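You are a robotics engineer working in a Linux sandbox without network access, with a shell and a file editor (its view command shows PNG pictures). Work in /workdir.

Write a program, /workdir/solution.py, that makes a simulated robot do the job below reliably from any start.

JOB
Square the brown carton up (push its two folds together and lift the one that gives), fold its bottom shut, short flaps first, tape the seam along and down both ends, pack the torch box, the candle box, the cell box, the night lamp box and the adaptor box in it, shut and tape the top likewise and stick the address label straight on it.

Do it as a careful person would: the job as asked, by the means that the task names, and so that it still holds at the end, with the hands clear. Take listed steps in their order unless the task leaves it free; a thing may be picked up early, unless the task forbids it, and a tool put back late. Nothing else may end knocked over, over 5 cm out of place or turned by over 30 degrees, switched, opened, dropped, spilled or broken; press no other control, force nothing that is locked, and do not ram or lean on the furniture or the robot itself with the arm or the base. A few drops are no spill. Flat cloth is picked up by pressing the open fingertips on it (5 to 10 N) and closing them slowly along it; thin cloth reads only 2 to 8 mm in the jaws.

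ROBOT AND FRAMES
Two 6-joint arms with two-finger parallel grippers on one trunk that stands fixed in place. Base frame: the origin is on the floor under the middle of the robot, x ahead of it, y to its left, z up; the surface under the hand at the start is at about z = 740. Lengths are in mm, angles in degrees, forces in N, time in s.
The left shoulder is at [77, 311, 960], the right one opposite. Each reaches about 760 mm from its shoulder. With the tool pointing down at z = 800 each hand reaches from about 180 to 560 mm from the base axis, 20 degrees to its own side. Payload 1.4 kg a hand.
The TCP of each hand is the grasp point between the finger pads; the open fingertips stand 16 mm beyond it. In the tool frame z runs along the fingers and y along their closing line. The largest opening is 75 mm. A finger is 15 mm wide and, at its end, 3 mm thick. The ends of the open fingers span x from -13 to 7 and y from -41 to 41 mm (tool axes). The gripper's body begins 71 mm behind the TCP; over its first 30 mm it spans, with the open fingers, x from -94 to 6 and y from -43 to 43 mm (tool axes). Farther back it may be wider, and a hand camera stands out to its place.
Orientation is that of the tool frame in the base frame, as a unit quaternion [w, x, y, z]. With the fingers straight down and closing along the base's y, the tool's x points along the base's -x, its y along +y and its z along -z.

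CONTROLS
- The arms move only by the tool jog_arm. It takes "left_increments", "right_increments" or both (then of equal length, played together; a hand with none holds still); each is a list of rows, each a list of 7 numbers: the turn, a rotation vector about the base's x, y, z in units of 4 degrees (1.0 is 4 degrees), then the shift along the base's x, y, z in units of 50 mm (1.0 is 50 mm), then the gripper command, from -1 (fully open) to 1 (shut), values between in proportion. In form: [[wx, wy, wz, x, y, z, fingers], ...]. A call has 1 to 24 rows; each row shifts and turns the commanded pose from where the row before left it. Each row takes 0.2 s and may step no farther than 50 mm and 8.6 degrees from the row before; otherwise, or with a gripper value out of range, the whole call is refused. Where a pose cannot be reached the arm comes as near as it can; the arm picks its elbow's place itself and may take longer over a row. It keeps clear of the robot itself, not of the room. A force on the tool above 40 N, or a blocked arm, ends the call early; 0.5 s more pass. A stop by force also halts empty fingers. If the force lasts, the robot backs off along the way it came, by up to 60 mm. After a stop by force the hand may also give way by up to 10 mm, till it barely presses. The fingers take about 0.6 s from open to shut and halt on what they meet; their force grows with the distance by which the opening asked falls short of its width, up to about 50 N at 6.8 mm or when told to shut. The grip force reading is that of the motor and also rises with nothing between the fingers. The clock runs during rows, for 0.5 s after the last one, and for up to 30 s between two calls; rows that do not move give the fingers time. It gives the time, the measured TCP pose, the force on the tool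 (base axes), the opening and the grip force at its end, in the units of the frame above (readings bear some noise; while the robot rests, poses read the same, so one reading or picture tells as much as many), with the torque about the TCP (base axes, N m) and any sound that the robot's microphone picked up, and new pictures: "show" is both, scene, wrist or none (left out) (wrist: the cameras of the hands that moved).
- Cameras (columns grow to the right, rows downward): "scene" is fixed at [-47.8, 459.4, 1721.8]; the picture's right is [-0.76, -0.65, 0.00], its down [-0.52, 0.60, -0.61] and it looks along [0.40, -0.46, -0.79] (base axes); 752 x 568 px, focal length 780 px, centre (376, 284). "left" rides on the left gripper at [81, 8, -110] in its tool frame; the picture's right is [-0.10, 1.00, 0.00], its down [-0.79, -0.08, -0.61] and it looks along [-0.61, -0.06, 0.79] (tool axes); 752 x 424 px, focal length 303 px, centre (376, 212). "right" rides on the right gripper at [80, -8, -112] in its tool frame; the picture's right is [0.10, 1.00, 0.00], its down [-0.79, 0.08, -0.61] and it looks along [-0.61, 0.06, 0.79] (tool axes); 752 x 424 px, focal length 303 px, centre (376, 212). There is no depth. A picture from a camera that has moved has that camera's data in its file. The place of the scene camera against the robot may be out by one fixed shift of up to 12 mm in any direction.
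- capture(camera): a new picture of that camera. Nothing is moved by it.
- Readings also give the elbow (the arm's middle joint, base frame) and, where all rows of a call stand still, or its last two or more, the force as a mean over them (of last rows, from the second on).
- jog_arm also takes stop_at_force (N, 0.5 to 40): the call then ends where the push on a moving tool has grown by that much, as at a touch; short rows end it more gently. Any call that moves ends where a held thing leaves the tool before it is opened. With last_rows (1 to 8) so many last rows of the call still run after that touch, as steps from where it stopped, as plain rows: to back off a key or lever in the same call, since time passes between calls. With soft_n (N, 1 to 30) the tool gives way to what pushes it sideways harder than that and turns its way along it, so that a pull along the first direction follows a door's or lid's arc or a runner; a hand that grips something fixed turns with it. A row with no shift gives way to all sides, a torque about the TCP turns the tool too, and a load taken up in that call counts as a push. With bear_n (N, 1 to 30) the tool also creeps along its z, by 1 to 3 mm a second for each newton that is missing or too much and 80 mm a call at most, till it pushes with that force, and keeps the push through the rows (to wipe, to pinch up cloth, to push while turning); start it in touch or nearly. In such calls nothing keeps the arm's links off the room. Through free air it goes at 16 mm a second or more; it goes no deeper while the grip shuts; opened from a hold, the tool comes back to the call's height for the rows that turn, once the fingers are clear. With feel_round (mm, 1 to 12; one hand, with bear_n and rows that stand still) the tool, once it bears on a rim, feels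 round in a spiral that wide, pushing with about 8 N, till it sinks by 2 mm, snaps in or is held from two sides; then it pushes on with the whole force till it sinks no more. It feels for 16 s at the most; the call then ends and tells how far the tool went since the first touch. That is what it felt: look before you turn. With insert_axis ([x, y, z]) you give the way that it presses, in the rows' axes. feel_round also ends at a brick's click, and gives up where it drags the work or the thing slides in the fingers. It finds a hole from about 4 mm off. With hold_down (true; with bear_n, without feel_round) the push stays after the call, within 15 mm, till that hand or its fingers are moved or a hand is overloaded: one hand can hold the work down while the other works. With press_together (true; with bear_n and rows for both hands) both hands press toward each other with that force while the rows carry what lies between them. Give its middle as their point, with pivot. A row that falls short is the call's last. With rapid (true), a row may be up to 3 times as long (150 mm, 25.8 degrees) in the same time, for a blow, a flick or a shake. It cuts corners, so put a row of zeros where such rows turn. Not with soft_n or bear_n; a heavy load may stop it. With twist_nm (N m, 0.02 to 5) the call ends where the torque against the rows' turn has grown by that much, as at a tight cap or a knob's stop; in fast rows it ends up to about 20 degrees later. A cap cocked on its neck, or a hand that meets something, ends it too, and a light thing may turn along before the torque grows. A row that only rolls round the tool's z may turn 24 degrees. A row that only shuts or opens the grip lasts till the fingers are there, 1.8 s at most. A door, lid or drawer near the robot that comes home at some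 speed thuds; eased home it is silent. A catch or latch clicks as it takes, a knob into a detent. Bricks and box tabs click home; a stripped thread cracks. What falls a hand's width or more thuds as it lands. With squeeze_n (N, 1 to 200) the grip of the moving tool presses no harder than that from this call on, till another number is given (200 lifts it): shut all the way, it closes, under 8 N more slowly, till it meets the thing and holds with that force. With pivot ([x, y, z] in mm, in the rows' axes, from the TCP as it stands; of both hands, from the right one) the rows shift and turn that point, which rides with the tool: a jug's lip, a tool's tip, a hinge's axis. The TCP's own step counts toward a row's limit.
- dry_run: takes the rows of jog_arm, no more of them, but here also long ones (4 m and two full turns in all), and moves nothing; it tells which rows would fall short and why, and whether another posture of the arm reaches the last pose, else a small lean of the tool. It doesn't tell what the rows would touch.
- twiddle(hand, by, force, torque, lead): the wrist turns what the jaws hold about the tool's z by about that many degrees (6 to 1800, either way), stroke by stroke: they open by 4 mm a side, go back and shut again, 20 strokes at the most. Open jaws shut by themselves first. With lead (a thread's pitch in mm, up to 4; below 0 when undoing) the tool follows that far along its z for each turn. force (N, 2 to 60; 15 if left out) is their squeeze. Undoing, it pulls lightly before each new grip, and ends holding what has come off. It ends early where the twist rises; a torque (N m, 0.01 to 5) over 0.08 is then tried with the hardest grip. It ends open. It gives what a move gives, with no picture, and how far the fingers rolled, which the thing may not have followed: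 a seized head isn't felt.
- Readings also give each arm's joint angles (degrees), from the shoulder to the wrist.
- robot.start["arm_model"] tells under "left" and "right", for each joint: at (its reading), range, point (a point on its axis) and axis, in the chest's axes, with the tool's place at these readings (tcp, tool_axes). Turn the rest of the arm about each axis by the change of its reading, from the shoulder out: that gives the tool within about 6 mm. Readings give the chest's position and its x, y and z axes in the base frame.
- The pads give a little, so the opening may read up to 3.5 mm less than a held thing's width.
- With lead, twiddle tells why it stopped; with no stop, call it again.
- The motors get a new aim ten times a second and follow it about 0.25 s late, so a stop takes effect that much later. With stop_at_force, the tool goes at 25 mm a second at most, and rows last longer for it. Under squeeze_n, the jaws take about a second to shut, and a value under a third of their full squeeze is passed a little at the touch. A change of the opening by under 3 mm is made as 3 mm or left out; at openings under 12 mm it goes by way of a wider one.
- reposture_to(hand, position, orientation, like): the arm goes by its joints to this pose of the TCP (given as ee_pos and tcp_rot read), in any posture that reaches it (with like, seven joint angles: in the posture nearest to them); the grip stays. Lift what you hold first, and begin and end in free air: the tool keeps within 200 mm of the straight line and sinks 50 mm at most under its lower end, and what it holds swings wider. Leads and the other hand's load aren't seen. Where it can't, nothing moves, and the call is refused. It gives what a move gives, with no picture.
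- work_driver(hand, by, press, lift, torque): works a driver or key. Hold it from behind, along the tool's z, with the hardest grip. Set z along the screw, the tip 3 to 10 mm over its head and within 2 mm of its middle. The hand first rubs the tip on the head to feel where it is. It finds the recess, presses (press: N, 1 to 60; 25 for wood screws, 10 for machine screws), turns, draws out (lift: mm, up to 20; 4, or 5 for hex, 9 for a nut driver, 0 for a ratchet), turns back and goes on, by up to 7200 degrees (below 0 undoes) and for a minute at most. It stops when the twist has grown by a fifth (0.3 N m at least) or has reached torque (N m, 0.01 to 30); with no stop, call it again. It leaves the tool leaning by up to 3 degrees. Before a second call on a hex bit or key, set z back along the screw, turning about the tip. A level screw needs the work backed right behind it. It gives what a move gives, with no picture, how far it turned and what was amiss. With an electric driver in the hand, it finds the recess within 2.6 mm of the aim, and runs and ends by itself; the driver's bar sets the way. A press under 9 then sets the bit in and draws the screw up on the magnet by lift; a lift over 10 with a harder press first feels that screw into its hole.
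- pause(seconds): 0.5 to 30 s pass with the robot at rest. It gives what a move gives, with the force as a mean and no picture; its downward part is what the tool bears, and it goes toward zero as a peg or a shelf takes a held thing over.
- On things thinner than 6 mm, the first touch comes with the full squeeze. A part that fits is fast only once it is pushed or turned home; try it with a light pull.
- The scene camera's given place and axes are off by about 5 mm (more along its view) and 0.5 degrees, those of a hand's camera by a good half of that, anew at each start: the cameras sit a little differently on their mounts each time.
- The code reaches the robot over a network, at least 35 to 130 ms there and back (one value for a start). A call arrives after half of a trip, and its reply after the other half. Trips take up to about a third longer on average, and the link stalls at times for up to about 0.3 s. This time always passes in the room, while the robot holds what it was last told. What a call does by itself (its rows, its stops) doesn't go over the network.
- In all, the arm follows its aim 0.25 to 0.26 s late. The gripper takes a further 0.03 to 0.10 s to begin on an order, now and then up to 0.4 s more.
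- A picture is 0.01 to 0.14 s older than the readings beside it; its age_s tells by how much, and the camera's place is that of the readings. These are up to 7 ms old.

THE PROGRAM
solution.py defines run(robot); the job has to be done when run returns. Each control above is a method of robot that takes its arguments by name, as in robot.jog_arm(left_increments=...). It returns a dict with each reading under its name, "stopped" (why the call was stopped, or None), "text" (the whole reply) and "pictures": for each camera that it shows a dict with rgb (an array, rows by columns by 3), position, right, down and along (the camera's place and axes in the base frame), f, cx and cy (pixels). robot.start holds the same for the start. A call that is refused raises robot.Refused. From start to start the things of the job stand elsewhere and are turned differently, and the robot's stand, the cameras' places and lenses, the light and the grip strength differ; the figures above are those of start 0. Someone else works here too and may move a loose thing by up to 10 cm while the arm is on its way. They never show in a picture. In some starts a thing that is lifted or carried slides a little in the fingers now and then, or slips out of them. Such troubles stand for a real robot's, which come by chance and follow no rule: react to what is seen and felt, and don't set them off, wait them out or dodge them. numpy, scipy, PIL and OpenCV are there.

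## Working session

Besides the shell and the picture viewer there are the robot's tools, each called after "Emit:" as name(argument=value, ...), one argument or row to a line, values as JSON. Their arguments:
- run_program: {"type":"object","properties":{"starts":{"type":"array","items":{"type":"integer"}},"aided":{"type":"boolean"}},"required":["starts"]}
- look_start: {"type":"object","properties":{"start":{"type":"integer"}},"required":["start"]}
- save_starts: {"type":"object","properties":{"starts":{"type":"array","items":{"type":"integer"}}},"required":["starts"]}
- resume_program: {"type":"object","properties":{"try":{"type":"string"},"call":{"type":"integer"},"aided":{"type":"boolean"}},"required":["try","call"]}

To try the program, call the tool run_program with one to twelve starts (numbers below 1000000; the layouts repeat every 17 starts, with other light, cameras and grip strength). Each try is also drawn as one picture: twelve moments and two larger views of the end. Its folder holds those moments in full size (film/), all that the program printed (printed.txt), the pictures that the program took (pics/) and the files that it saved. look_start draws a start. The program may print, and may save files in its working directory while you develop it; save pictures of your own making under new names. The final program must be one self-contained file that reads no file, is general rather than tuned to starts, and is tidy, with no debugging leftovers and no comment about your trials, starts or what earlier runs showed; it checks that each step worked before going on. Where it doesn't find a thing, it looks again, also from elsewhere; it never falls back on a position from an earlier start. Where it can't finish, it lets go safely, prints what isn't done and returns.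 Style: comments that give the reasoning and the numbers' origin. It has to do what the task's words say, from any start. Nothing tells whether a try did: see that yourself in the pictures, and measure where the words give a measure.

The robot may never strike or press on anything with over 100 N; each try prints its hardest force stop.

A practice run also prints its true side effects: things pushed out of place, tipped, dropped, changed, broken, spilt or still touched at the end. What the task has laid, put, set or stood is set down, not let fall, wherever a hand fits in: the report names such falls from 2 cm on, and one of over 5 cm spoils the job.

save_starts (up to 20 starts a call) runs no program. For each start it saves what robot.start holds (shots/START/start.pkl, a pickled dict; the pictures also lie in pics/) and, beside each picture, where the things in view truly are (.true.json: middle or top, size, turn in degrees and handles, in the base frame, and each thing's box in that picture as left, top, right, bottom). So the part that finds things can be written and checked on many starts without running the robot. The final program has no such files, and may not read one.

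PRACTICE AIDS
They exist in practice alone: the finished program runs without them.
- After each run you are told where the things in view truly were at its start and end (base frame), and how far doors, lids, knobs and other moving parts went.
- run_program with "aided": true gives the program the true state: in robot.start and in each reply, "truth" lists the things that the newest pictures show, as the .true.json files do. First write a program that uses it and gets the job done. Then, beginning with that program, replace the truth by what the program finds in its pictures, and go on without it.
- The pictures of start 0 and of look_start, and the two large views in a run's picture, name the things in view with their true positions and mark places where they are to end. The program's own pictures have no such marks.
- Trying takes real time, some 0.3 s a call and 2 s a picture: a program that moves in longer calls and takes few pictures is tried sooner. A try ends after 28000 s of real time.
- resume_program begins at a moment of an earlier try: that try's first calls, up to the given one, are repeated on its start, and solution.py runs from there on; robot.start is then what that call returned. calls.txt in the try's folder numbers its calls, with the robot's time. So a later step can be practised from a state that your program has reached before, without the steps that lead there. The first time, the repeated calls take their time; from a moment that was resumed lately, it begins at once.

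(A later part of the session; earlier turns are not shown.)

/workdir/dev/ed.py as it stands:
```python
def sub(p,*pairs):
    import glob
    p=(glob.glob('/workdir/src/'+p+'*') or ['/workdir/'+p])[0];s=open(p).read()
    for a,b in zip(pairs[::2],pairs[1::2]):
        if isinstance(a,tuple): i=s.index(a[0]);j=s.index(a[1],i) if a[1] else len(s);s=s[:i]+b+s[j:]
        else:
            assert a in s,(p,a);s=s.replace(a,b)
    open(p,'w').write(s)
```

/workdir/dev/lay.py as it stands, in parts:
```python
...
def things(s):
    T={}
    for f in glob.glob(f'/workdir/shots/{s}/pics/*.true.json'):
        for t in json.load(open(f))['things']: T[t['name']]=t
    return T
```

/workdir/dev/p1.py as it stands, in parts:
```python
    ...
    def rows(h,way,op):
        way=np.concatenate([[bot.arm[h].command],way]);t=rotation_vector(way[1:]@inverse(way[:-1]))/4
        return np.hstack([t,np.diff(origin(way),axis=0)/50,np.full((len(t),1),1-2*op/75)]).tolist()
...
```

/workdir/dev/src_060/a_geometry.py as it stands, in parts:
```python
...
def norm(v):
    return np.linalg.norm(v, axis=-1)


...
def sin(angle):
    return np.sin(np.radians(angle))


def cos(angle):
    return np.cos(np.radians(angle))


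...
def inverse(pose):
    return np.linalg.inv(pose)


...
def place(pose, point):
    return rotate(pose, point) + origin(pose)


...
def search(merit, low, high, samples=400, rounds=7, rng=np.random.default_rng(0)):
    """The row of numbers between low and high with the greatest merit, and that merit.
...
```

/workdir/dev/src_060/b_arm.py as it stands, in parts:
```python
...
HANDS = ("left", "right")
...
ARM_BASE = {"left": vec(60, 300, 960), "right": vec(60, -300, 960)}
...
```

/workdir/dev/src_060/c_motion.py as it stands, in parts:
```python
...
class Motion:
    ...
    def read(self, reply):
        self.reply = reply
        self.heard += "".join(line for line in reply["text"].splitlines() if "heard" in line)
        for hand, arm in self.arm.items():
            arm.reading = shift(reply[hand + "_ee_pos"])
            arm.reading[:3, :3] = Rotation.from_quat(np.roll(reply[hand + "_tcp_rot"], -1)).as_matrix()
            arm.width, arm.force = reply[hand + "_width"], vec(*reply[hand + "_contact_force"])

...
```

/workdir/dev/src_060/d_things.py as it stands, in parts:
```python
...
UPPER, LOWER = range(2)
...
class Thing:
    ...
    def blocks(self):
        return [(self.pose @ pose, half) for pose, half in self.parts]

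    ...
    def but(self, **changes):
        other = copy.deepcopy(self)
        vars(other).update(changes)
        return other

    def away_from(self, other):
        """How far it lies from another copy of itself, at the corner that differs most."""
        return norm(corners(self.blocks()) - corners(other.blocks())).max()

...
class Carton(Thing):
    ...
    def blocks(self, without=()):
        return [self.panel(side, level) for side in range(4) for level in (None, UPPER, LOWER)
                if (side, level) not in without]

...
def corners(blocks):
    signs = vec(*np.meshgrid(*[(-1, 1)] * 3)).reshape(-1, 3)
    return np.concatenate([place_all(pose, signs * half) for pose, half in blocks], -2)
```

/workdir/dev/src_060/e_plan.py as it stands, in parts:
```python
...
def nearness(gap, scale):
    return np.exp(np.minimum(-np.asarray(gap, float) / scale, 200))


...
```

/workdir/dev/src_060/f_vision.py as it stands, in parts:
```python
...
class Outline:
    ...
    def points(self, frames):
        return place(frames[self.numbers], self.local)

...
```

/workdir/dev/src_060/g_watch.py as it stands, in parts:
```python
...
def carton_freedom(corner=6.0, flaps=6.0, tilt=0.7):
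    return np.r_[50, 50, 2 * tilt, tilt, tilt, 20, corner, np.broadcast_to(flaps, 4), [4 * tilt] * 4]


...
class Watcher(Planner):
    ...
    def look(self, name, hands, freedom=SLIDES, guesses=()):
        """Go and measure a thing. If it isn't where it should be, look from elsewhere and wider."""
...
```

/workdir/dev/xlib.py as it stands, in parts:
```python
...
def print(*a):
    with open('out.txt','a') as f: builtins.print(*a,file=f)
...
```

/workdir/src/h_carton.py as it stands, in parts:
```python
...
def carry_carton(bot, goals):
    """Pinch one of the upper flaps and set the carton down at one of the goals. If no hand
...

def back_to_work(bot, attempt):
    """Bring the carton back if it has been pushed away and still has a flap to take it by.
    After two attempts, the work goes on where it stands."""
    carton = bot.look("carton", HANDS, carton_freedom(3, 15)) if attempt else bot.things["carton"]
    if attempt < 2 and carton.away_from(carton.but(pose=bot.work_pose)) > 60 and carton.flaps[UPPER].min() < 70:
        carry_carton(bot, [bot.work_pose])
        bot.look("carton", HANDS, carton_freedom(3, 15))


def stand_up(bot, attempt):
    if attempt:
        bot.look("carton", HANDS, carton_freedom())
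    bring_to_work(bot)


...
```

```bash
cd /workdir; cat src/i_tape.py
```

```text
# ---------------------------------------------------------------------------------------------
# Taping. The gun is drawn toward the robot: up the far wall, along the seam, down the near wall.
# A stage of that stroke is the roller's middle (along the seam, above the top) and the gun's pitch.
# ---------------------------------------------------------------------------------------------

TOP = DEPTH / 2 + 2                             # the shut flaps' outer face, from the middle
END = LENGTH / 2 + CARD + ROLLER_RADIUS         # the roller's middle when it touches an end wall
TIP_BACK = 140.0                                # the carton is drawn back by this as it tips over
HOLD = 22.0                                     # newtons; their friction on the table outdoes the gun's push
# The handle is held next to the roll, near the gun's balance point. The arm can make the stroke
# only with its camera over the roll, but can't turn that far to a gun that points away from it.
WORK_GRIP = shift(45, 0, -2) @ DOWN @ rz(180)
PLAIN_GRIP = shift(42, 0, -2) @ ry(-17) @ DOWN      # leaning, it reaches further
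PARKING = (240, -640, -140), (520, -150, 120)       # bounds on the gun's place and heading
APPROACH = [(END + 25, 70, 85), (END + 25, 0, 85), (END + 12, -47, 85)]
ROUND_FAR_EDGE = [(END + 2, -12, 85), (END + 2, 12, 80), (104, 18, 75)]
SEAM = [(104, 72), (80, 72), (60, 72), (20, 62), (-25, 55), (-60, 55), (-85, 50), (-103, 45)]
ROUND_NEAR_EDGE = [(-103, 16, 45), (-END - 10, 16, 45), (-END - 12, -22, 45)]
TEAR_OFF = [(-END - 25, -45, 56), (-END - 35, 20, 75), (-END - 35, 60, 75), (-END - 35, 100, 75)]


def gun_pose(top, along, height, pitch, skew=0, tilt=0):
    return top @ shift(along, 0, height) @ rz(skew) @ rx(tilt) @ ry(pitch) @ rx(90) @ shift(-ROLLER)


def work_place(bot, shape):
    """Where to stand a carton of this shape, so that it can be folded and taped; and balls that
    fill the room which it needs there."""
    level, shut = origin(grounded(shape, np.eye(4)))[2], shape.folded(range(4), 90)
    fixed, gun = bot.blocks("carton", *BOXES), fill(Gun(inverse(WORK_GRIP)).blocks(), 45)
    on_flaps = level > TABLE + DEPTH
    room = [block((0, 0, 0), (LENGTH + 20, WIDTH + 20, 40)),
            block((115, 0, 0), (80, WIDTH + 10, 40)) if on_flaps else block((0, 0, 20), (LENGTH + 90, 70, 40))]
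    room = np.vstack([move_balls(raised(TABLE + 20 - level), fill(room, 40)), fill(shape.blocks()[1::3], 80)])

    def poses(rows):
        return shift(rows[..., 0], rows[..., 1], level) @ rz(rows[..., 2])

    def risk(rows):
        at = poses(rows)
        # Both arms reach all four flaps best in the middle, with the seam running ahead and right;
        # but the gun must not be drawn across the left arm.
        total = 0.1 * (((rows - (425, 15, -32)) / (60, 60, 12)) ** 2).sum(-1) + crowding(bot, move_balls(at, room))
        total = total + nearness(place(inverse(at), ARM_BASE["left"])[..., 1] + 45, 15)
        total = total + nearness(bot.table_margin(place_all(at, 0.7 * corners(shape.blocks()))), 6)
        # The longest reach is to the far flap, or down into the carton when it stands upright.
        hand, tool = ("right", shift(105, 0, 135) @ rx(25)) if on_flaps else ("left", shift(10, 0, 40))
        total = total + nearness(bot.arm[hand].joints(at @ tool @ DOWN)[1], 10)
        for stage in APPROACH + [(60, 12, 72), (-60, 12, 55), (-END - 12, -50, 45)] + TEAR_OFF[::3]:
            tool = gun_pose(at @ raised(TOP), *stage) @ WORK_GRIP
            total = total + bot.risk({"right": tool}, HANDLE[1], fixed, shut.but(pose=at).blocks(),
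                                     {"right": gun}, alone=True, margin=4)
        return total

    goal = poses(choose(risk, (300, -150, -60), (520, 150, -10), "stand the carton"))
    return goal, move_balls(goal, room)


def cleared_place(bot, shape):
    goal, room = work_place(bot, shape)
    make_room(bot, room)
    return goal


def pick_gun(bot, grip):
    """Take the gun by its handle and lift it. It must have been looked at."""
    right = bot.arm["right"]
    bot.hover("right", "gun", lambda gun: gun.pose @ grip @ raised(-55))
    tool = bot.things["gun"].pose @ grip
    bot.settle({"right": tool})
    if abs(bot.fingers("right", 0) - np.abs(grip[:3, 1]) @ HANDLE) > 6:
        raise Trouble("the gun's handle was missed")
    bot.things["gun"].pose = tool @ shift(0, origin(inverse(tool) @ right.pose)[1], 0) @ inverse(grip)
    bot.take("right", "gun", (vec(0, 0, GUN_WEIGHT), place(inverse(grip), GUN_BALANCE)))
    if bot.gun_home is None:
        bot.gun_home = bot.picked_from
    bot.move({"right": raised(45) @ tool}, speed=60, learn=0.7)


def put_gun(bot, pose):
    """Lay the gun down at this pose. The table takes its weight before the fingers open."""
    right = bot.arm["right"]
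    tool = pose @ inverse(right.held.pose)
    bot.travel("right", raised(45) @ tool, 150)
    bot.settle({"right": raised(12) @ tool})
    bot.move({"right": tool}, speed=40)
    right.weight = NO_PUSH
    bot.relax("right")
    bot.move({"right": tool}, speed=40)
    bot.release("right")
    bot.move({"right": tool @ raised(-65)}, speed=150)
    bot.things["gun"] = Gun(pose if pose[2, 2] < 0.5 else levelled(pose, GUN_LEVEL))


def lying_at(rows):
    return shift(rows[..., 0], rows[..., 1], GUN_LEVEL) @ rz(rows[..., 2])


def parking_risk(bot, at, grips=(PLAIN_GRIP, WORK_GRIP)):
    """The gun is to lie out of the carton's way, where the hand can take these grips."""
    blocks, balls = bot.blocks("gun"), move_balls(at, fill(Gun(np.eye(4)).blocks(), 45))
    carton, label = bot.things["carton"], bot.things["feeder"].pose
    needed = [(levelled(carton.pose) @ shift(30, 0, 0), vec(170, 110, 150)), (label @ shift(-80, 0, 0), vec(60, 40, 80))]
    total = nearness(gaps(balls, blocks).min(-1) - 5, 6) + 0.3 * nearness(gaps(balls, needed).min(-1), 30)
    total = total + nearness(bot.table_margin(place_all(at, vec([50, 130, 235], 0, 0))), 10)
    return total + sum(bot.risk({"right": at @ grip}, FULL_OPENING, blocks, alone=True) for grip in grips)


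def plan_gun_move(bot, goal):
    """The grip for `move_gun`, and where it puts the gun. A row is the hand's place along the handle,
    its lean and which way round it is; then a parking place.

    A fall can leave the gun on its wrong side, from where it is stood on its nose; or on edge, from
    where it is laid down so far aslant that it sinks onto its right side."""
    gun = bot.things["gun"]
    blocks, lie = bot.blocks("gun"), gun.lie()
    turn = {0: np.eye(4), 90: rx(-40), 180: ON_NOSE, 270: rx(40)}[lie]
    turn = globals().get("TURN", turn)  # DEBUG

    def grips(rows):
        spot = shift(rows[..., 0], 0, 0) @ rx(lie)
        height = np.maximum(-2, TABLE + TIP + 3 - origin(gun.pose @ spot)[..., 2])
        return spot @ raised(height) @ ry(-rows[..., 1]) @ DOWN @ rz(180 * (rows[..., 2] > 0))

    def goals(rows):
        return grounded(gun, lying_at(rows[..., 3:]) @ turn) if goal is None else goal

    def risk(rows):
        total = 0.05 * (((rows[:, :2] - (42, 17)) / (15, 30)) ** 2).sum(-1)
        for at, obstacles in ((gun.pose, blocks + gun.blocks()[1:]), (goals(rows), blocks)):
            total = total + sum(0.7 * bot.risk({"right": at @ grips(rows) @ raised(out)}, FULL_OPENING, obstacles, alone=True)
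                                for out in (0, -55))
        if goal is None:
            total = total + parking_risk(bot, lying_at(rows[:, 3:]), () if lie else (PLAIN_GRIP, WORK_GRIP))
        return total

    row = choose(risk, (0, -20, -1, *PARKING[0]), (25 if lie else 42, 60, 1, *PARKING[1]), "move the gun", 1200, 9)
    return grips(row), goals(row)


def move_gun(bot, goal=None):
    """Carry the gun to the goal, or else to a parking place."""
    grip, goal = bot.get_at("gun", partial(plan_gun_move, bot, goal))
    pick_gun(bot, grip)
    put_gun(bot, goal)


def find_gun(bot, fit_for):
    """Look at the gun, and move it until it lies on its side at a pose that is `fit_for` use."""
    for _ in range(4):
        gun = bot.look("gun", ["right"])
        if gun.lie() == 0 and fit_for(gun.pose):
            return
        move_gun(bot)
    raise Trouble("the gun can't be laid ready")


def take_gun(bot):
    find_gun(bot, lambda pose: bot.risk({"right": pose @ WORK_GRIP}, FULL_OPENING, bot.blocks("gun")) < 1.5)
    pick_gun(bot, WORK_GRIP)


def park_gun(bot, attempt):
    if bot.arm["right"].held:
        put_gun(bot, lying_at(choose(lambda rows: parking_risk(bot, lying_at(rows)), *PARKING, "lay the gun down", 900)))
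    else:
        find_gun(bot, lambda pose: parking_risk(bot, pose, ()) < 0.5)


def return_gun(bot, attempt):
    find_gun(bot, lambda pose: bot.risk({"right": pose @ PLAIN_GRIP}, FULL_OPENING, bot.blocks("gun")) < 1.5)
    move_gun(bot, bot.gun_home)
    bot.glance("gun", ["right", "scene"])
    if norm(place(bot.things["gun"].pose, ROLL) - place(bot.gun_home, ROLL)) > 20:
        raise Trouble("the gun is not back in its place")


class Stroke:
    """One strip of tape over the carton's upper seam. The roller lays tape only while it lies flat
    on the card, and then the tape is heard to rip off the roll. After 8 cm in the air it snaps."""

    def __init__(self, bot, tilt):
        self.bot, self.arm, carton = bot, bot.arm["right"], bot.things["carton"]
        self.top, self.drag, self.hold, self.torn = levelled(carton.pose) @ raised(TOP), 2.0, None, False
        self.skew, self.tilt = carton.corner - 90, tilt     # to lie flat on the end walls; on the top

    def tool(self, along, height, pitch):
        skew = np.interp(height, (-10, 10), (self.skew + np.sign(along), 0))    # a push twists it by 1 degree
        return gun_pose(self.top, along, height, pitch, skew, self.tilt) @ inverse(self.arm.held.pose)

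    def gun(self):
        return inverse(self.top) @ self.arm.pose @ self.arm.held.pose

    def go(self, stages, ahead=0.0, down=0.0, learn=0.0):
        """True if tape has come off the roll."""
        poses, before = {"right": [self.tool(*stage) for stage in stages]}, len(self.bot.heard)
        pushes = {"right": (rotate(self.top, (ahead, 0, -down)), place(self.arm.held.pose, ROLLER))}
        if self.hold:   # the left hand takes half of the level push, or the carton would tip
            pose, spot = self.hold(0)
            poses["left"], pushes["left"] = [pose] * len(stages), (rotate(self.top, (-ahead / 2, 0, -HOLD)), spot)
        self.bot.move(poses, pushes, 60, learn)
        log("   ", stages[-1], place(self.gun(), ROLLER), np.degrees(-self.gun()[2, 2]), self.bot.heard[before:].replace("heard: ", ""))  # DEBUG
        self.torn |= "snap" in self.bot.heard[before:] and stages[-1][1] > -40     # lower down, it is long enough
        return "rip" in self.bot.heard[before:]

    def roll_wall(self, end, heights, pitch):
        """Roll along the far wall (`end` 1) or the near one (-1). False if no tape would stick."""
        square = self.skew
        for force, self.skew in ((5.5, square), (6.5, square + 3.5), (6.5, square - 3.5), (7.5, square)):
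            self.go([(end * (END + 12), heights[0], pitch)], learn=1)
            if any([self.go([(end * (END - 2) - 2, height, pitch)], -end * force) for height in heights][end < 0:]):
                return True
            self.go([(end * (END + 12), heights[-1], pitch)])
        return False

    def roll_seam(self, stages):
        """Roll with 8 N, pulling harder where the unwinding tape holds the gun back."""
        for along, pitch in stages:
            self.go([(along, ROLLER_RADIUS, pitch)], -self.drag, 8)
            self.drag = np.clip(self.drag + 0.12 * (place(self.gun(), ROLLER)[0] - along), -2, 6)

    def plan_hold(self, low, high, opening, stages):
        """How the left hand bears on the top, clear of the gun at these stages.
        A row is its place (along, across), its tilt, its turn, its lean and its roll."""
        bot = self.bot
        scene = bot.blocks("carton"), bot.things["carton"].folded(range(4), 90).blocks(), {"right": self.arm.load}

        def touch(row, height=0):
            attitude = self.top @ rx(-row[..., 2]) @ rz(row[..., 3]) @ ry(-row[..., 4]) @ rz(row[..., 5]) @ DOWN
            return touching(attitude, place(self.top, vec(row[..., 0], row[..., 1], height)), DOWNWARD, opening)

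        def risk(rows):
            left, total = touch(rows)[0], 0.02 * ((rows[:, 2:5] / 40) ** 2).sum(-1)
            upper_arm = bot.arm["left"].balls(bot.arm["left"].joints(left)[0], opening)[..., UPPER_ARM, :]
            for tool in [self.tool(*stage) for stage in stages]:
                both = bot.risk({"left": left, "right": tool}, {"left": opening, "right": HANDLE[1]}, *scene)
                total = total + both - bot.risk({"right": tool}, HANDLE[1], *scene, alone=True)
                # The handle's tail sways by 2 cm.
                total = total + 0.5 * nearness(gap_between(upper_arm, move_balls(tool, self.arm.load)) - 5, 12)
            return total

        return partial(touch, choose(risk, low, high, "hold the carton"))

    def hold_flaps(self):
        """The left fingers press one long flap down each, which also keeps the carton from sliding."""
        bot = self.bot
        hold = self.plan_hold((-70, 0, 0, -35, 10, 0), (-40, 0, 0, 35, 50, 0), FULL_OPENING,
                              [APPROACH[2], (60, 12, 72)])
        bot.travel("left", hold(75)[0], opening=FULL_OPENING)
        bot.confirm_carton()
        bot.settle({"left": hold(58)[0]}, 2.5)
        for height, force in ((35, 5), (18, 10), (0, HOLD)):
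            bot.press("left", hold(height), force)
        log("  hold", place(inverse(self.top) @ bot.arm["left"].pose, hold(0)[1])); peek(bot)  # DEBUG
        if place(inverse(self.top) @ bot.arm["left"].pose, hold(0)[1])[2] > 12:
            raise Trouble("the flaps won't go down")
        bot.things["carton"].flaps[UPPER], self.hold = 90, hold

    def hold_aside(self):
        """Once the roller holds the flaps, the left hand moves aside to let it pass."""
        self.bot.move({"left": self.hold(30)[0]}, speed=150)
        self.hold = self.plan_hold((-20, 55, 0, 0, 0, -90), (80, 55, 55, 0, 45, 90), 0,
                                   [(60, 12, 72), (-40, 12, 55), ROUND_NEAR_EDGE[1], (-END - 12, -45, 45)])
        self.bot.travel("left", self.hold(25)[0], opening=0)
        for force in (0, HOLD):
            self.bot.press("left", self.hold(0), force)

    def run(self):
        """True if the strip went on in one piece."""
        bot = self.bot
        bot.travel("right", self.tool(*APPROACH[0]), 150)
        bot.check_hold("right", CAMERA_ERRORS, 15)
        self.go(APPROACH[1:2], learn=0.9)
        self.hold_flaps()
        if not self.roll_wall(1, (-47, -26, -5), 85):
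            raise Trouble("the tape does not stick")
        self.torn = False
        self.go(ROUND_FAR_EDGE)     # under load the soft wrist would shoot over the edge
        self.roll_seam(SEAM[:3])
        peek(bot); log("  truth tilt", bot.robot.T.get("red tape gun", {}).get("tilt"))  # DEBUG
        self.hold_aside()
        self.roll_seam(SEAM[3:])
        peek(bot); log("  truth tilt", bot.robot.T.get("red tape gun", {}).get("tilt"))  # DEBUG
        self.go(ROUND_NEAR_EDGE, learn=1)
        whole = self.roll_wall(-1, (-20, -35, -50), 45) and not self.torn
        peek(bot)  # DEBUG
        for stage in TEAR_OFF:
            self.go([stage])
        bot.move({"left": self.hold(40)[0]}, speed=150)
        return whole


def tape_seam(bot, attempt):
    back_to_work(bot, attempt)
    take_gun(bot)
    carton = bot.things["carton"]
    bot.look("carton", ["left"], carton_freedom(3, 10), [carton.folded((LEFT, RIGHT), angle) for angle in (52, 90)])
    whole = Stroke(bot, (0, 0, 2.5, -2.5)[attempt]).run()
    bot.rest("left")
    if not whole:
        raise Trouble("the tape has a gap")
```

```bash
cd /workdir; python - <<'E'
import re,glob,numpy as np
for f in sorted(glob.glob('runs/0[56]*/out.txt')):
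    L=open(f).read().splitlines(); step=None;last=None;rows=[]
    for l in L:
        if l.startswith('=='): step=l
        m=re.search(r'see #(\d+) carton [\d.]+ \[\s*([-\d.]+)\s+([-\d.]+)\s+([-\d.]+)\s*\]\s+([-\d.]+)',l)
        if m: last=[float(x) for x in m.groups()]
        if step and 'taping' in step:
            if l.strip().startswith('hold '):
                n,x,y,z,a=last; A=np.radians(a)
                rows.append([step[3:24],int(n),x,y,a,round(-np.sin(A)*(77-x)+np.cos(A)*(311-y)),round(np.cos(A)*(77-x)+np.sin(A)*(311-y))])
            if rows and 'plan hold the carton' in l and ' 55' in l: rows[-1].append(re.sub(r' +',' ',l.split('carton')[1]))
            if rows and '>>' in l: rows[-1].append(l.strip()[7:40])
    for r in rows: print(f.split('/')[1],*r)
E
sed -n '/^def nearness/,/^def /p' src/*.py | head; cat src/e_plan.py | sed -n '/^class Planner/,/def way_to/p'
```

```text
050_start22 3 taping its bottom c 218 423.0 3.0 -38.9 22 -463  [ -4.8 55. 35.1 0. 38.4 -18.6] risk 0.10
050_start22 3 taping its bottom c 288 421.0 4.0 -39.0 22 -461  [-20. 55. 30.7 0. 33.8 -11.8] risk 0.14
050_start22 11 taping its top cal 650 427.0 40.0 -29.3 65 -438  [ 6.8 55. 27.8 0. 12.7 16.2] risk 0.05
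050_start22 11 taping its top cal 719 426.0 39.0 -29.6 64 -438  [ 5.5 55. 27.3 0. 12. 16.6] risk 0.05
052_start36 3 taping its bottom c 275 423.0 -25.0 -40.1 34 -481  [-20. 55. 32.1 0. 45. -14. ] risk 0.28
052_start36 11 taping its top cal 612 428.0 48.0 -32.1 36 -437  [ 6.4 55. 55. 0. 13.5 90. ] risk 0.36
052_start36 11 taping its top cal 688 428.0 49.0 -32.1 35 -437  [ 6.2 55. 55. 0. 13.7 90. ] risk 0.39
052_start41 3 taping its bottom c 326 422.0 0.0 -37.2 39 -463  [-20. 55. 32.9 0. 45. -15.5] risk 1.57
053_start54 3 taping its bottom c 268 423.0 -13.0 -36.5 55 -471  [-20. 55. 32.9 0. 45. -15.3] risk 10.74
053_start54 3 taping its bottom c 324 422.0 -14.0 -36.6 55 -471  [-20. 55. 33.1 0. 45. -15.7] risk 1.26
053_start54 11 taping its top cal 660 438.0 72.0 -29.3 32 -432  [-20. 55. 28.7 0. 45. -9. ] risk 0.29
053_start54 11 taping its top cal 734 437.0 70.0 -29.7 31 -432  [-20. 55. 28.6 0. 45. -8.9] risk 0.35
053_start57 3 taping its bottom c 370 443.0 -2.0 -37.5 26 -481  [-20. 55. 34. 0. 45. -17.4] risk 0.13
053_start57 11 taping its top cal 705 418.0 15.0 -32.8 64 -447  [10. 55. 48.7 0. 13.4 89.9] risk 0.40
053_start67 3 taping its bottom c 272 467.0 -10.0 -40.4 -8 -505  [-20. 55. 55. 0. 45. -58.9] risk 0.19 stopped in row 6 (right hand): th
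060_start69 3 taping its bottom c 376 446.0 79.0 -40.0 -59 -432  [-20. 55. 22.3 0. 45. -5.6] risk 0.59 the left forearm leant on somethi the left forearm leant on somethi right hand out of reach, approach stopped in row 8 (left hand): the
060_start69 3 taping its bottom c 448 449.0 76.0 -39.5 -55 -437  [-20. 55. 23.3 0. 45. -6.5] risk 0.59 the left forearm leant on somethi the left forearm leant on somethi right hand out of reach, approach stopped in row 6 (left hand): the
060_start69 3 taping its bottom c 518 459.0 79.0 -39.9 -67 -442  [-20. 55. 20.6 0. 45. -4.1] risk 0.51 right hand out of reach, approach stopped in row 8 (left hand): the
060_start69 3 taping its bottom c 587 472.0 69.0 -37.9 -52 -460 right hand out of reach, approach  [-20. 55. 28.8 0. 45. -10.3] risk 0.92 right hand out of reach, approach right hand out of reach, approach stopped in row 12 (left hand): th
060_start72 3 taping its bottom c 333 457.0 5.0 -36.1 23 -487  [-20. 55. 37.7 0. 45. -26.8] risk 0.10
060_start72 12 taping the top cal 715 447.0 95.0 -23.7 49 -426 left hand out of reach, approache SED 730 reposture_to it found no   [-20. 55. 31.7 0. 45. -13. ] risk 0.12 stopped in row 4 (right hand): th stopped in row 6 (right hand): th
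060_start72 12 taping the top cal 813 447.0 94.0 -23.8 49 -426 left hand out of reach, approache  [ 9.1 55. 46.5 0. 14.5 90. ] risk 0.07
060_start73 3 taping its bottom c 252 433.0 -28.0 -37.6 51 -489  [-20. 55. 33.5 0. 45. -16.4] risk 0.07
060_start73 12 taping the top cal 668 436.0 38.0 -28.5 69 -446  [10.6 55. 49.1 0. 13.8 90. ] risk 0.07
060_start79 3 taping its bottom c 363 436.0 -24.0 -37.9 44 -489  [-20. 55. 32.9 0. 45. -15. ] risk 0.07
def nearness(gap, scale):
    return np.exp(np.minimum(-np.asarray(gap, float) / scale, 200))


def sparse(balls):
class Planner(Motion):
    """Motion that keeps clear of the things on the table."""

    def __init__(self, robot):
        super().__init__(robot)
        self.things = {}
        self.picked_from = self.gun_home = self.work_pose = None

    def blocks(self, *without):
        return [b for name, thing in self.things.items() if name not in without for b in thing.blocks()]

    def carried(self):
        return [(arm.pose @ pose, half) for arm in self.arm.values() if arm.held for pose, half in arm.held.blocks()]

    def balls(self, hand):
        arm = self.arm[hand]
        return arm.balls(arm.q, arm.width, arm.load)

    def arm_risk(self, balls, blocks, touched=()):
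        """The risk for one arm among blocks. Only the fingers may meet those that are `touched`."""
        gap, body = gaps(balls, near(blocks, balls)), gaps(balls[..., FINGER_COUNT:, :], BODY)
        body[..., UPPER_ARM.start - FINGER_COUNT:UPPER_ARM.stop - FINGER_COUNT] = 100
        gap[..., FINGER_COUNT:] = np.minimum(gap[..., FINGER_COUNT:], body)
        rest = balls[..., FINGER_COUNT:ARM_COUNT, :]
        rest = np.minimum(gaps(rest, touched), rest[..., 2] - rest[..., 3] - TABLE)
        gap[..., FINGER_COUNT:ARM_COUNT] = np.minimum(gap[..., FINGER_COUNT:ARM_COUNT], rest)
        # The scales grow with the error in where each part truly is.
        parts = np.split(gap, [FINGER_COUNT, HAND_COUNT, ARM_COUNT], -1)
        return sum(nearness(p.min(-1), scale) for p, scale in zip(parts, (2, 4, 7, 5)) if p.size)

    def refusal(self, joints, opening, pushes={}, alone=False):
        """The risk that the robot won't go there. It judges the commands, not the true poses."""
        total, balls = 0, []
        for hand, arm in self.arm.items():
            if hand in joints:
                q = joints[hand] + arm.lead(joints[hand], pushes.get(hand, NO_PUSH))
                balls.append(sparse(np.delete(arm.ideal.balls(q, opening[hand]), UPPER_ARM, -2)))
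                total = total + nearness(gaps(balls[-1], BODY).min(-1) - 8, 3) + nearness(arm.ideal.spare(q), 2)
            elif not alone:
                balls.append(sparse(arm.ideal.balls(arm.ideal.joints(arm.command)[0], arm.opening)))
        return total if alone else total + nearness(gap_between(*balls), 4)

    def risk(self, tools, opening, blocks, touched=(), load={}, alone=False, margin=0, pushes={}):
        """The risk with the hands at these poses. A hand that isn't named stays, unless `alone`."""
        opening = opening if isinstance(opening, dict) else dict.fromkeys(tools, opening)
        total, joints, balls = 0, {}, {}
        for hand, tool in tools.items():
            joints[hand], spare = self.arm[hand].joints(tool)
            balls[hand] = self.arm[hand].balls(joints[hand], opening[hand], load.get(hand)) + (0, 0, 0, margin)
            total = total + nearness(spare - 3, 3) + self.arm_risk(balls[hand], blocks, touched)
            total = total + 0.25 * above(-joints[hand][..., 2], -STRETCHED, 5)
        if not alone:
            pair = [sparse(balls[h] if h in balls else self.balls(h)) for h in HANDS]
            total = total + nearness(gap_between(*pair), 5)
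        return total + self.refusal(joints, opening, pushes, alone)

    def way_to(self, hand, end):
```

```bash
cd /workdir; python - <<'E'
import re,glob,numpy as np
for f in sorted(glob.glob('runs/0[456]*/out.txt')):
    L=open(f).read().splitlines(); step=None;out=[]
    for i,l in enumerate(L):
        if l.startswith('=='): step=l[3:18]
        if 'has been moved' in l and 'END' not in l: out.append(step+': '+l.split('TROUBLE')[-1].replace('has been moved','').strip())
    if out: print(f.split('/')[1],out)
E
grep -h -i "someone\|moved by\|disturb" runs/060_start*/printed.txt | head -5; sed -n '/def confirm_carton/,/def look/p' src/g_watch.py; cat src/z_run.py
```

```text
046_start5 ['3 taping its bo: the gun']
050_start22 ['6 packing the c: the candle box']
052_start35 ['0 squaring the : the adaptor box']
052_start36 ['0 squaring the : the night lamp box']
052_start41 ['7 packing the c: the cell box']
053_start57 ['0 squaring the : the night lamp box', '1 standing it u: the carton']
053_start58 ['0 squaring the : the candle box']
054_start67 ['5 turning the c: the candle box', '7 packing the c: the candle box']
060_start68 ['2 folding its b: the carton']
060_start73 ['6 packing the t: the torch box']
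060_start79 ['3 taping its bo: the carton', '8 packing the c: the cell box']
    def confirm_carton(self):
        """With the hands about to touch the carton, make sure that nobody has moved it meanwhile."""
        before = self.things["carton"]
        if self.glance("carton", CAMERA_ERRORS, carton_freedom(1, 2)) and self.things["carton"].away_from(before) > 12:
            raise Trouble("the carton has been moved")
        self.things["carton"] = before

    def check_hold(self, hand, cameras, noticeable):
        """Measure how the held thing sits in the fingers. It can only slide and turn along the pads."""
        arm, views = self.arm[hand], [self.view(camera) for camera in cameras]
        gripped = arm.held.but(pose=arm.pose @ arm.held.pose, hand=arm.pose)
        unmoved, seen = (fit([gripped], [vec(5, 1, 5, 0.7, turn, 0.7)], views, self.blocks("table"), reaches)[0]
                         for turn, reaches in ((0.3, (5,)), (6, (20, 8, 4))))
        slid = inverse(arm.pose) @ seen.pose @ inverse(arm.held.pose); log("  held", arm.holds, origin(slid), rotation_vector(slid), seen.away_from(gripped)); judge(self, arm.holds, seen); gripped.proof = unmoved.proof; judge(self, arm.holds, gripped)  # DEBUG
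        if unmoved.proof < min(PROVEN, seen.proof - 0.12) and seen.proof > 0.6 and seen.away_from(gripped) > noticeable:
            arm.held.pose = inverse(arm.pose) @ seen.pose
            log("  !! hold corrected")  # DEBUG

    def look(self, name, hands, freedom=SLIDES, guesses=()):
# ---------------------------------------------------------------------------------------------
# The job.
# ---------------------------------------------------------------------------------------------

# What is to be done, by which step, and how often that may be begun.
STEPS = [("squaring the carton", square_up, 5),
         ("standing it up", stand_up, 3),
         ("folding its bottom", fold_bottom, 3),
         ("taping its bottom", tape_seam, 4),
         ("putting the gun aside", park_gun, 3),
         ("turning the carton over", turn_over, 3),
         *[("packing the " + name, partial(pack_box, name), 4) for name in BOXES],
         ("folding the top", fold_top, 3),
         ("taping the top", tape_seam, 4),
         ("putting the gun aside", park_gun, 3),
         ("putting the gun back", return_gun, 3),
         ("laying the label on", lay_label, 3),
         ("pressing the label down", press_label, 2)]


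def free_hand(bot, hand):
    """Lay down what a hand still holds, and draw it out of the work."""
    arm = bot.arm[hand]
    bot.relax(hand)
    if arm.held and arm.width > 8:
        if arm.holds == "gun":
            put_gun(bot, bot.picked_from)
        else:
            bot.travel(hand, raised(45) @ bot.picked_from @ inverse(arm.held.pose), 150)
            put_box(bot, hand, bot.picked_from, FULL_OPENING)
    elif arm.held:      # it has slipped out, and lies somewhere below
        bot.release(hand)
    elif arm.width > arm.opening + 0.4:
        bot.fingers(hand, min(arm.width + 25, FULL_OPENING), rows=5)
    bot.move({hand: [arm.pose, raised(25) @ arm.pose @ raised(-35)]})


def let_go(bot):
    """After a trouble, bring both hands to rest. They may be stopped again on the way."""
    for attempt in range(4):
        try:
            for hand in HANDS:
                if bot.arm[hand].held or origin(bot.arm[hand].pose)[2] < TABLE + 300:
                    free_hand(bot, hand)
            return bot.rest(*HANDS[::(-1) ** attempt])
        except Trouble as trouble:
            log("!! TROUBLE in let_go", trouble)  # DEBUG
            if attempt == 3:
                raise trouble


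def perform(bot, step, attempts):
    """Each step begins by looking, so it can be begun again from wherever it went wrong."""
    for attempt in range(attempts):
        try:
            return step(bot, attempt)
        except Trouble as trouble:
            log("!! TROUBLE", trouble); peek(bot)  # DEBUG
            let_go(bot)
            if attempt == attempts - 1:
                raise


def run(robot):
    bot, left_to_do = Watcher(robot), list(STEPS)
    try:
        perform(bot, Watcher.survey, 3)
        while left_to_do:
            perform(bot, *left_to_do[0][1:])
            left_to_do.pop(0)
        bot.rest(*HANDS)
    except (Trouble, robot.Refused) as trouble:
        print("Stopped: %s. Not done: %s." % (trouble, "; ".join(name for name, *_ in left_to_do) or "nothing"))
```

```bash
cd /workdir; W=230 dev/t.sh 60.79 144,170; sed -n '/^class Thing/,/^class Box/p' src/d_things.py; sed -n '/^class Carton/,/^def /p' src/d_things.py; sed -n '/def glance/,/def confirm_carton/p' src/g_watch.py
```

```text
 see #307 gun 0.88 [ 341 -267 769.] -79.5 err [-0 -2 0.] 0.5 tilt 0
 see #314 carton 0.94 [437 -25 865.] -38.1 c 87.6 [92 52 91 51.] err [ 2 -1 -1.] | [379, -83, 866] yaw -37.0 tilt 90 bbf=53 btf=9 fbf=52 ftf=-5 lbf=89 lw=88 rbf=94
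 held gun [ 0.7 1 -2.3] [ 0.3 -2.4 -0.4] 7.1
 see #318 gun 0.76 [ 559 -127 1224.] -15.6 err [ 1 -3 -1.] 22.4 tilt 90
 see #318 gun 0.73 [ 563 -124 1225.] -39.7 err [ 2 -4 -0.] -1.7 tilt 90
 (150.5, 0, 85) [152.5 -0.5 -2.8] -0.1 
 plan hold the carton [-70 0 0 -2.6 29.2 0 ] risk 0.01
 see #323 carton 0.95 [436 -24 866.] -37.9 c 87.1 [92 50 91 51.] err [ 0 0 -1.] | [379, -83, 866] yaw -37.0 tilt 90 bbf=53 btf=9 fbf=52 ftf=-5 lbf=89 lw=88 rbf=94
!! TROUBLE the carton has been moved
 #324 [379, -83, 866] yaw -37.0 tilt 90 bbf=53 btf=9 fbf=52 ftf=-5 lbf=89 lw=88 rbf=94
 see #341 carton 0.91 [437 -25 865.] -38.0 c 87.7 [91 52 91 51.] err [ 2 -1 -1.] | [379, -83, 866] yaw -37.0 tilt 90 bbf=53 btf=9 fbf=52 ftf=-5 lbf=89 lw=88 rbf=94
 see #344 gun 0.96 [ 340 -267 769.] -79.4 err [-0 -2 0.] -0.4 tilt 0
 see #347 gun 0.87 [ 340 -267 769.] -79.0 err [-0 -2 0.] -0.0 tilt 0
 see #354 carton 0.95 [437 -25 866.] -38.3 c 88.0 [92 52 91 51.] err [ 2 -2 -0.] | [379, -83, 866] yaw -37.0 tilt 90 bbf=53 btf=9 fbf=52 ftf=-5 lbf=89 lw=88 rbf=94
 held gun [ 2.2 0.7 -0.4] [ 0.1 -0.9 -0.3] 3.9
 see #358 gun 0.81 [ 563 -128 1222.] -30.4 err [ 1 0 -1.] 10.6 tilt 90
 see #358 gun 0.77 [ 564 -127 1224.] -40.3 err [ 1 -0 1.] 0.7 tilt 90
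 (150.5, 0, 85) [150.5 -0.9 -1 ] -0.3 
 plan hold the carton [-70 0 0 -2.7 29.4 0 ] risk 0.01
 see #363 carton 0.96 [436 -24 866.] -37.9 c 87.1 [92 50 91 51.] err [ 0 0 -0.] | [379, -83, 866] yaw -37.0 tilt 90 bbf=53 btf=9 fbf=52 ftf=-5 lbf=89 lw=88 rbf=94
 hold [-85.2 0.5 -6 ]
 #368 [379, -83, 866] yaw -37.0 tilt 90 btf=9 ftf=-5 lw=88 rbf=94
class Thing:
    """A rigid thing, made of the blocks `parts`. In a picture it is found by its `marks` and
    measured by the outline of its `skin`, both lists of (colour, block), and by its `rims`, which
    are circles (middle, radius). A block of no colour only hides others."""

    hand = None

    def __init__(self, pose, parts, skin=(), marks=(), rims=()):
        self.pose, self.parts, self.skin, self.marks, self.rims = pose, parts, skin, marks, rims

    def blocks(self):
        return [(self.pose @ pose, half) for pose, half in self.parts]

    def looks(self):
        return [(colour, (self.pose @ pose, half)) for colour, (pose, half) in self.skin]

    def but(self, **changes):
        other = copy.deepcopy(self)
        vars(other).update(changes)
        return other

    def away_from(self, other):
        """How far it lies from another copy of itself, at the corner that differs most."""
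        return norm(corners(self.blocks()) - corners(other.blocks())).max()

    def tumbled(self):
        """The other ways in which it could lie here after a mishap."""
        return []

    def varied(self, by):
        """A copy, shifted (three numbers) and turned (three more) about its origin, or in the axes
        of the hand that holds it."""
        axes = shift(origin(self.pose)) if self.hand is None else self.hand
        return self.but(pose=axes @ twist(by) @ inverse(axes) @ self.pose)


class Box(Thing):
class Carton(Thing):
    """A tube of four walls with a flap at both ends of each.

    The origin is the tube's middle, z its axis and x the way of the seams. `corner` is the angle
    between the walls; `flaps[level, side]` is 0 in line with the wall and 90 when shut."""

    def __init__(self, pose, corner=90.0):
        super().__init__(pose, [])
        self.corner, self.flaps = corner, np.zeros((2, 4))

    def wall(self, side):
        """The frame on the middle of a wall's inner face, with x pointing outward."""
        half_turn = self.pose @ rz(180 * (side // 2))
        if side in (FAR, NEAR):
            return half_turn @ shift(LENGTH / 2, 0, 0) @ rz(self.corner - 90)
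        return half_turn @ shift(vec(cos(self.corner), sin(self.corner), 0) * WIDTH / 2) @ rz(90)

    def flap(self, side, level=UPPER, angle=None):
        """The frame on a flap's crease, with z running up the flap."""
        angle = self.flaps[level, side] if angle is None else angle
        crease = DEPTH / 2 - (4 if side in (FAR, NEAR) else 0)    # short flaps lie under long ones
        return self.wall(side) @ rx(180 * level) @ shift(0, 0, crease) @ ry(-angle)

    def panel(self, side, level=None):
        """The block of a wall or, given a level, of a flap."""
        span = WIDTH if side in (FAR, NEAR) else LENGTH
        if level is None:
            return self.wall(side) @ shift(CARD / 2, 0, 0), vec(CARD, span, DEPTH) / 2
        span -= 2 * CARD if side in (FAR, NEAR) else 0
        return self.flap(side, level) @ shift(CARD / 2, 0, FLAP / 2), vec(CARD, span, FLAP) / 2

    def blocks(self, without=()):
        return [self.panel(side, level) for side in range(4) for level in (None, UPPER, LOWER)
                if (side, level) not in without]

    def looks(self):
        return [("brown", panel) for panel in self.blocks()]

    def varied(self, by):
        """The seventh number changes the corner, and eight more change the flaps."""
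        other = super().varied(by)
        other.corner, other.flaps = self.corner + by[6], self.flaps + np.reshape(by[7:], (2, 4))
        # The wall that it may be lying on stays where it is.
        other.pose = other.but(corner=self.corner).wall(RIGHT) @ inverse(other.wall(RIGHT)) @ other.pose
        return other

    def bed(self):
        """When it lies on a long wall: the frame on the table under that wall's middle, with the
        upper flaps toward -x and the far wall toward -y."""
        return self.wall(RIGHT) @ shift(CARD, 0, 0) @ ry(-90) @ rz(180)

    def lying(self, bed, corner):
        other = self.but(pose=np.eye(4), corner=corner)
        return other.but(pose=bed @ inverse(other.bed()))

    def folded(self, sides, angle):
        other = self.but()
        other.flaps[UPPER, list(sides)] = angle
        return other

    def tumbled(self):
        tipped = [self.pose @ turn(angle) for turn in (rx, ry) for angle in (90, -90)]
        return [self.folded((LEFT, RIGHT), 10)] + [self.but(pose=grounded(self, pose)) for pose in tipped
                                                   if abs(pose[2, 2] + self.pose[2, 2] - 1) < 0.5]


def grounded(thing, pose):
    def glance(self, name, cameras, freedom=SLIDES, guesses=(), reach=130, turn=45):
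        """Measure a thing from where the cameras are now. False if it doesn't show well enough."""
        views = [self.view(camera) for camera in cameras]
        thing = self.locate(name, [self.things[name], *guesses], views, freedom, reach, turn)
        if name == "carton" and freedom[7] >= 10:
            thing, = fit([find_flaps(thing, views)], [freedom], views, self.blocks(name, "table") + self.carried(), (7, 4))
        good = thing.proof > PROVEN and thing.doubt[:2].max() < 3
        judge(self, name, thing)  # DEBUG
        if good:
            self.things[name] = thing
        return good

    def hover(self, hand, name, pose_for, opening=FULL_OPENING):
        """Go to a pose next to a thing, and make sure that nobody has moved it meanwhile."""
        planned = self.things[name]
        for _ in range(2):
            before = self.things[name]
            self.travel(hand, pose_for(before), opening=opening)
            if not self.glance(name, [hand, "scene"]):
                self.look(name, [hand])
                break
            if self.things[name].away_from(planned) > 35:   # the grip has to be planned anew
                break
            if self.things[name].away_from(before) < 12:
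                return
        raise Trouble("the %s has been moved" % name)

    def confirm_carton(self):
```

```bash
cd /workdir; python - <<'E'
exec(open('/workdir/dev/ed.py').read())
sub('d_','''    def varied(self, by):
        """The seventh number''','''    def away_from(self, other):
        return norm(corners(self.blocks()[::3]) - corners(other.blocks()[::3])).max()     # by the walls alone

    def varied(self, by):
        """The seventh number''')
sub('h_',('def back_to_work','def stand_up'),'''def back_to_work(bot, attempt):
    """Bring the carton back if it has been pushed away and still has a flap to take it by.
    After two attempts, the work goes on where it stands."""
    carton = bot.look("carton", HANDS, carton_freedom(3, 15)) if attempt else bot.things["carton"]
    crowded = past_shoulder(carton.pose) < min(-15, past_shoulder(bot.work_pose) - 15)
    if attempt < 2 and (crowded or carton.away_from(carton.but(pose=bot.work_pose)) > 60) and carton.flaps[UPPER].min() < 70:
        carry_carton(bot, [bot.work_pose])
        bot.look("carton", HANDS, carton_freedom(3, 15))


''')
sub('i_','''def work_place(bot, shape):''','''def past_shoulder(pose):
    """How far to the right of the left shoulder the seam of a carton at this pose points. The gun
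    is drawn along that line, and from -45 on its handle would meet the left arm."""
    return place(inverse(pose), ARM_BASE["left"])[..., 1]


def work_place(bot, shape):''',
'''        # Both arms reach all four flaps best in the middle, with the seam running ahead and right;
        # but the gun must not be drawn across the left arm.
''','''        # Both arms reach all four flaps best in the middle, with the seam running ahead and right.
''',
'nearness(place(inverse(at), ARM_BASE["left"])[..., 1] + 45, 15)','nearness(past_shoulder(at) + 45, 15)')
E
grep -n "^ARM_BASE" src/*.py; grep -n ">>\|!!" runs/060_start72/out.txt | cut -c1-220;  grep -n ">>\|!!" runs/060_start73/out.txt | cut -c1-200
```

```text
src/b_arm.py:9:ARM_BASE = {"left": vec(60, 300, 960), "right": vec(60, -300, 960)}
115:  >> 252 right hand out of reach, approached as far as the arm can: row 3 (row 3: the arm would meet the other arm; short by 3.0 mm and 0.0 degrees)
116:  >> REFUSED 252 reposture_to it found no way there; nothing moved
117:  >> REFUSED 252 reposture_to it found no way there; nothing moved
262:  !! hold corrected
266:!! TROUBLE no room to pack the cell box
310:  !! hold corrected
387:  >> 730 left hand out of reach, approached as far as the arm can: row 5 (row 5: the arm would meet the other arm; short by 23.0 mm and 4.0 degrees)
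388:  >> REFUSED 730 reposture_to it found no way there; nothing moved
405:  >> 749 stopped in row 4 (right hand): the arm was blocked; the commanded pose is now the measured one
406:!! TROUBLE stopped in row 4 (right hand): the arm was blocked; the commanded pose is now the measured one
414:  >> 778 stopped in row 6 (right hand): the held thing left the tool; the commanded pose is now the measured one
415:!! TROUBLE stopped in row 6 (right hand): the held thing left the tool; the commanded pose is now the measured one
443:  >> 828 left hand out of reach, approached as far as the arm can: row 5 (row 5: the arm would meet the other arm; short by 26.0 mm and 4.0 degrees)
480:  >> 909 right hand out of reach, approached as far as the arm can: row 8 (row 8: the arm would meet the other arm; short by 5.0 mm and 0.0 degrees)
481:  >> REFUSED 909 reposture_to it found no way there; nothing moved
185:!! TROUBLE something is in the hand's way
195:!! TROUBLE the torch box has been moved
206:!! TROUBLE something is in the hand's way
```

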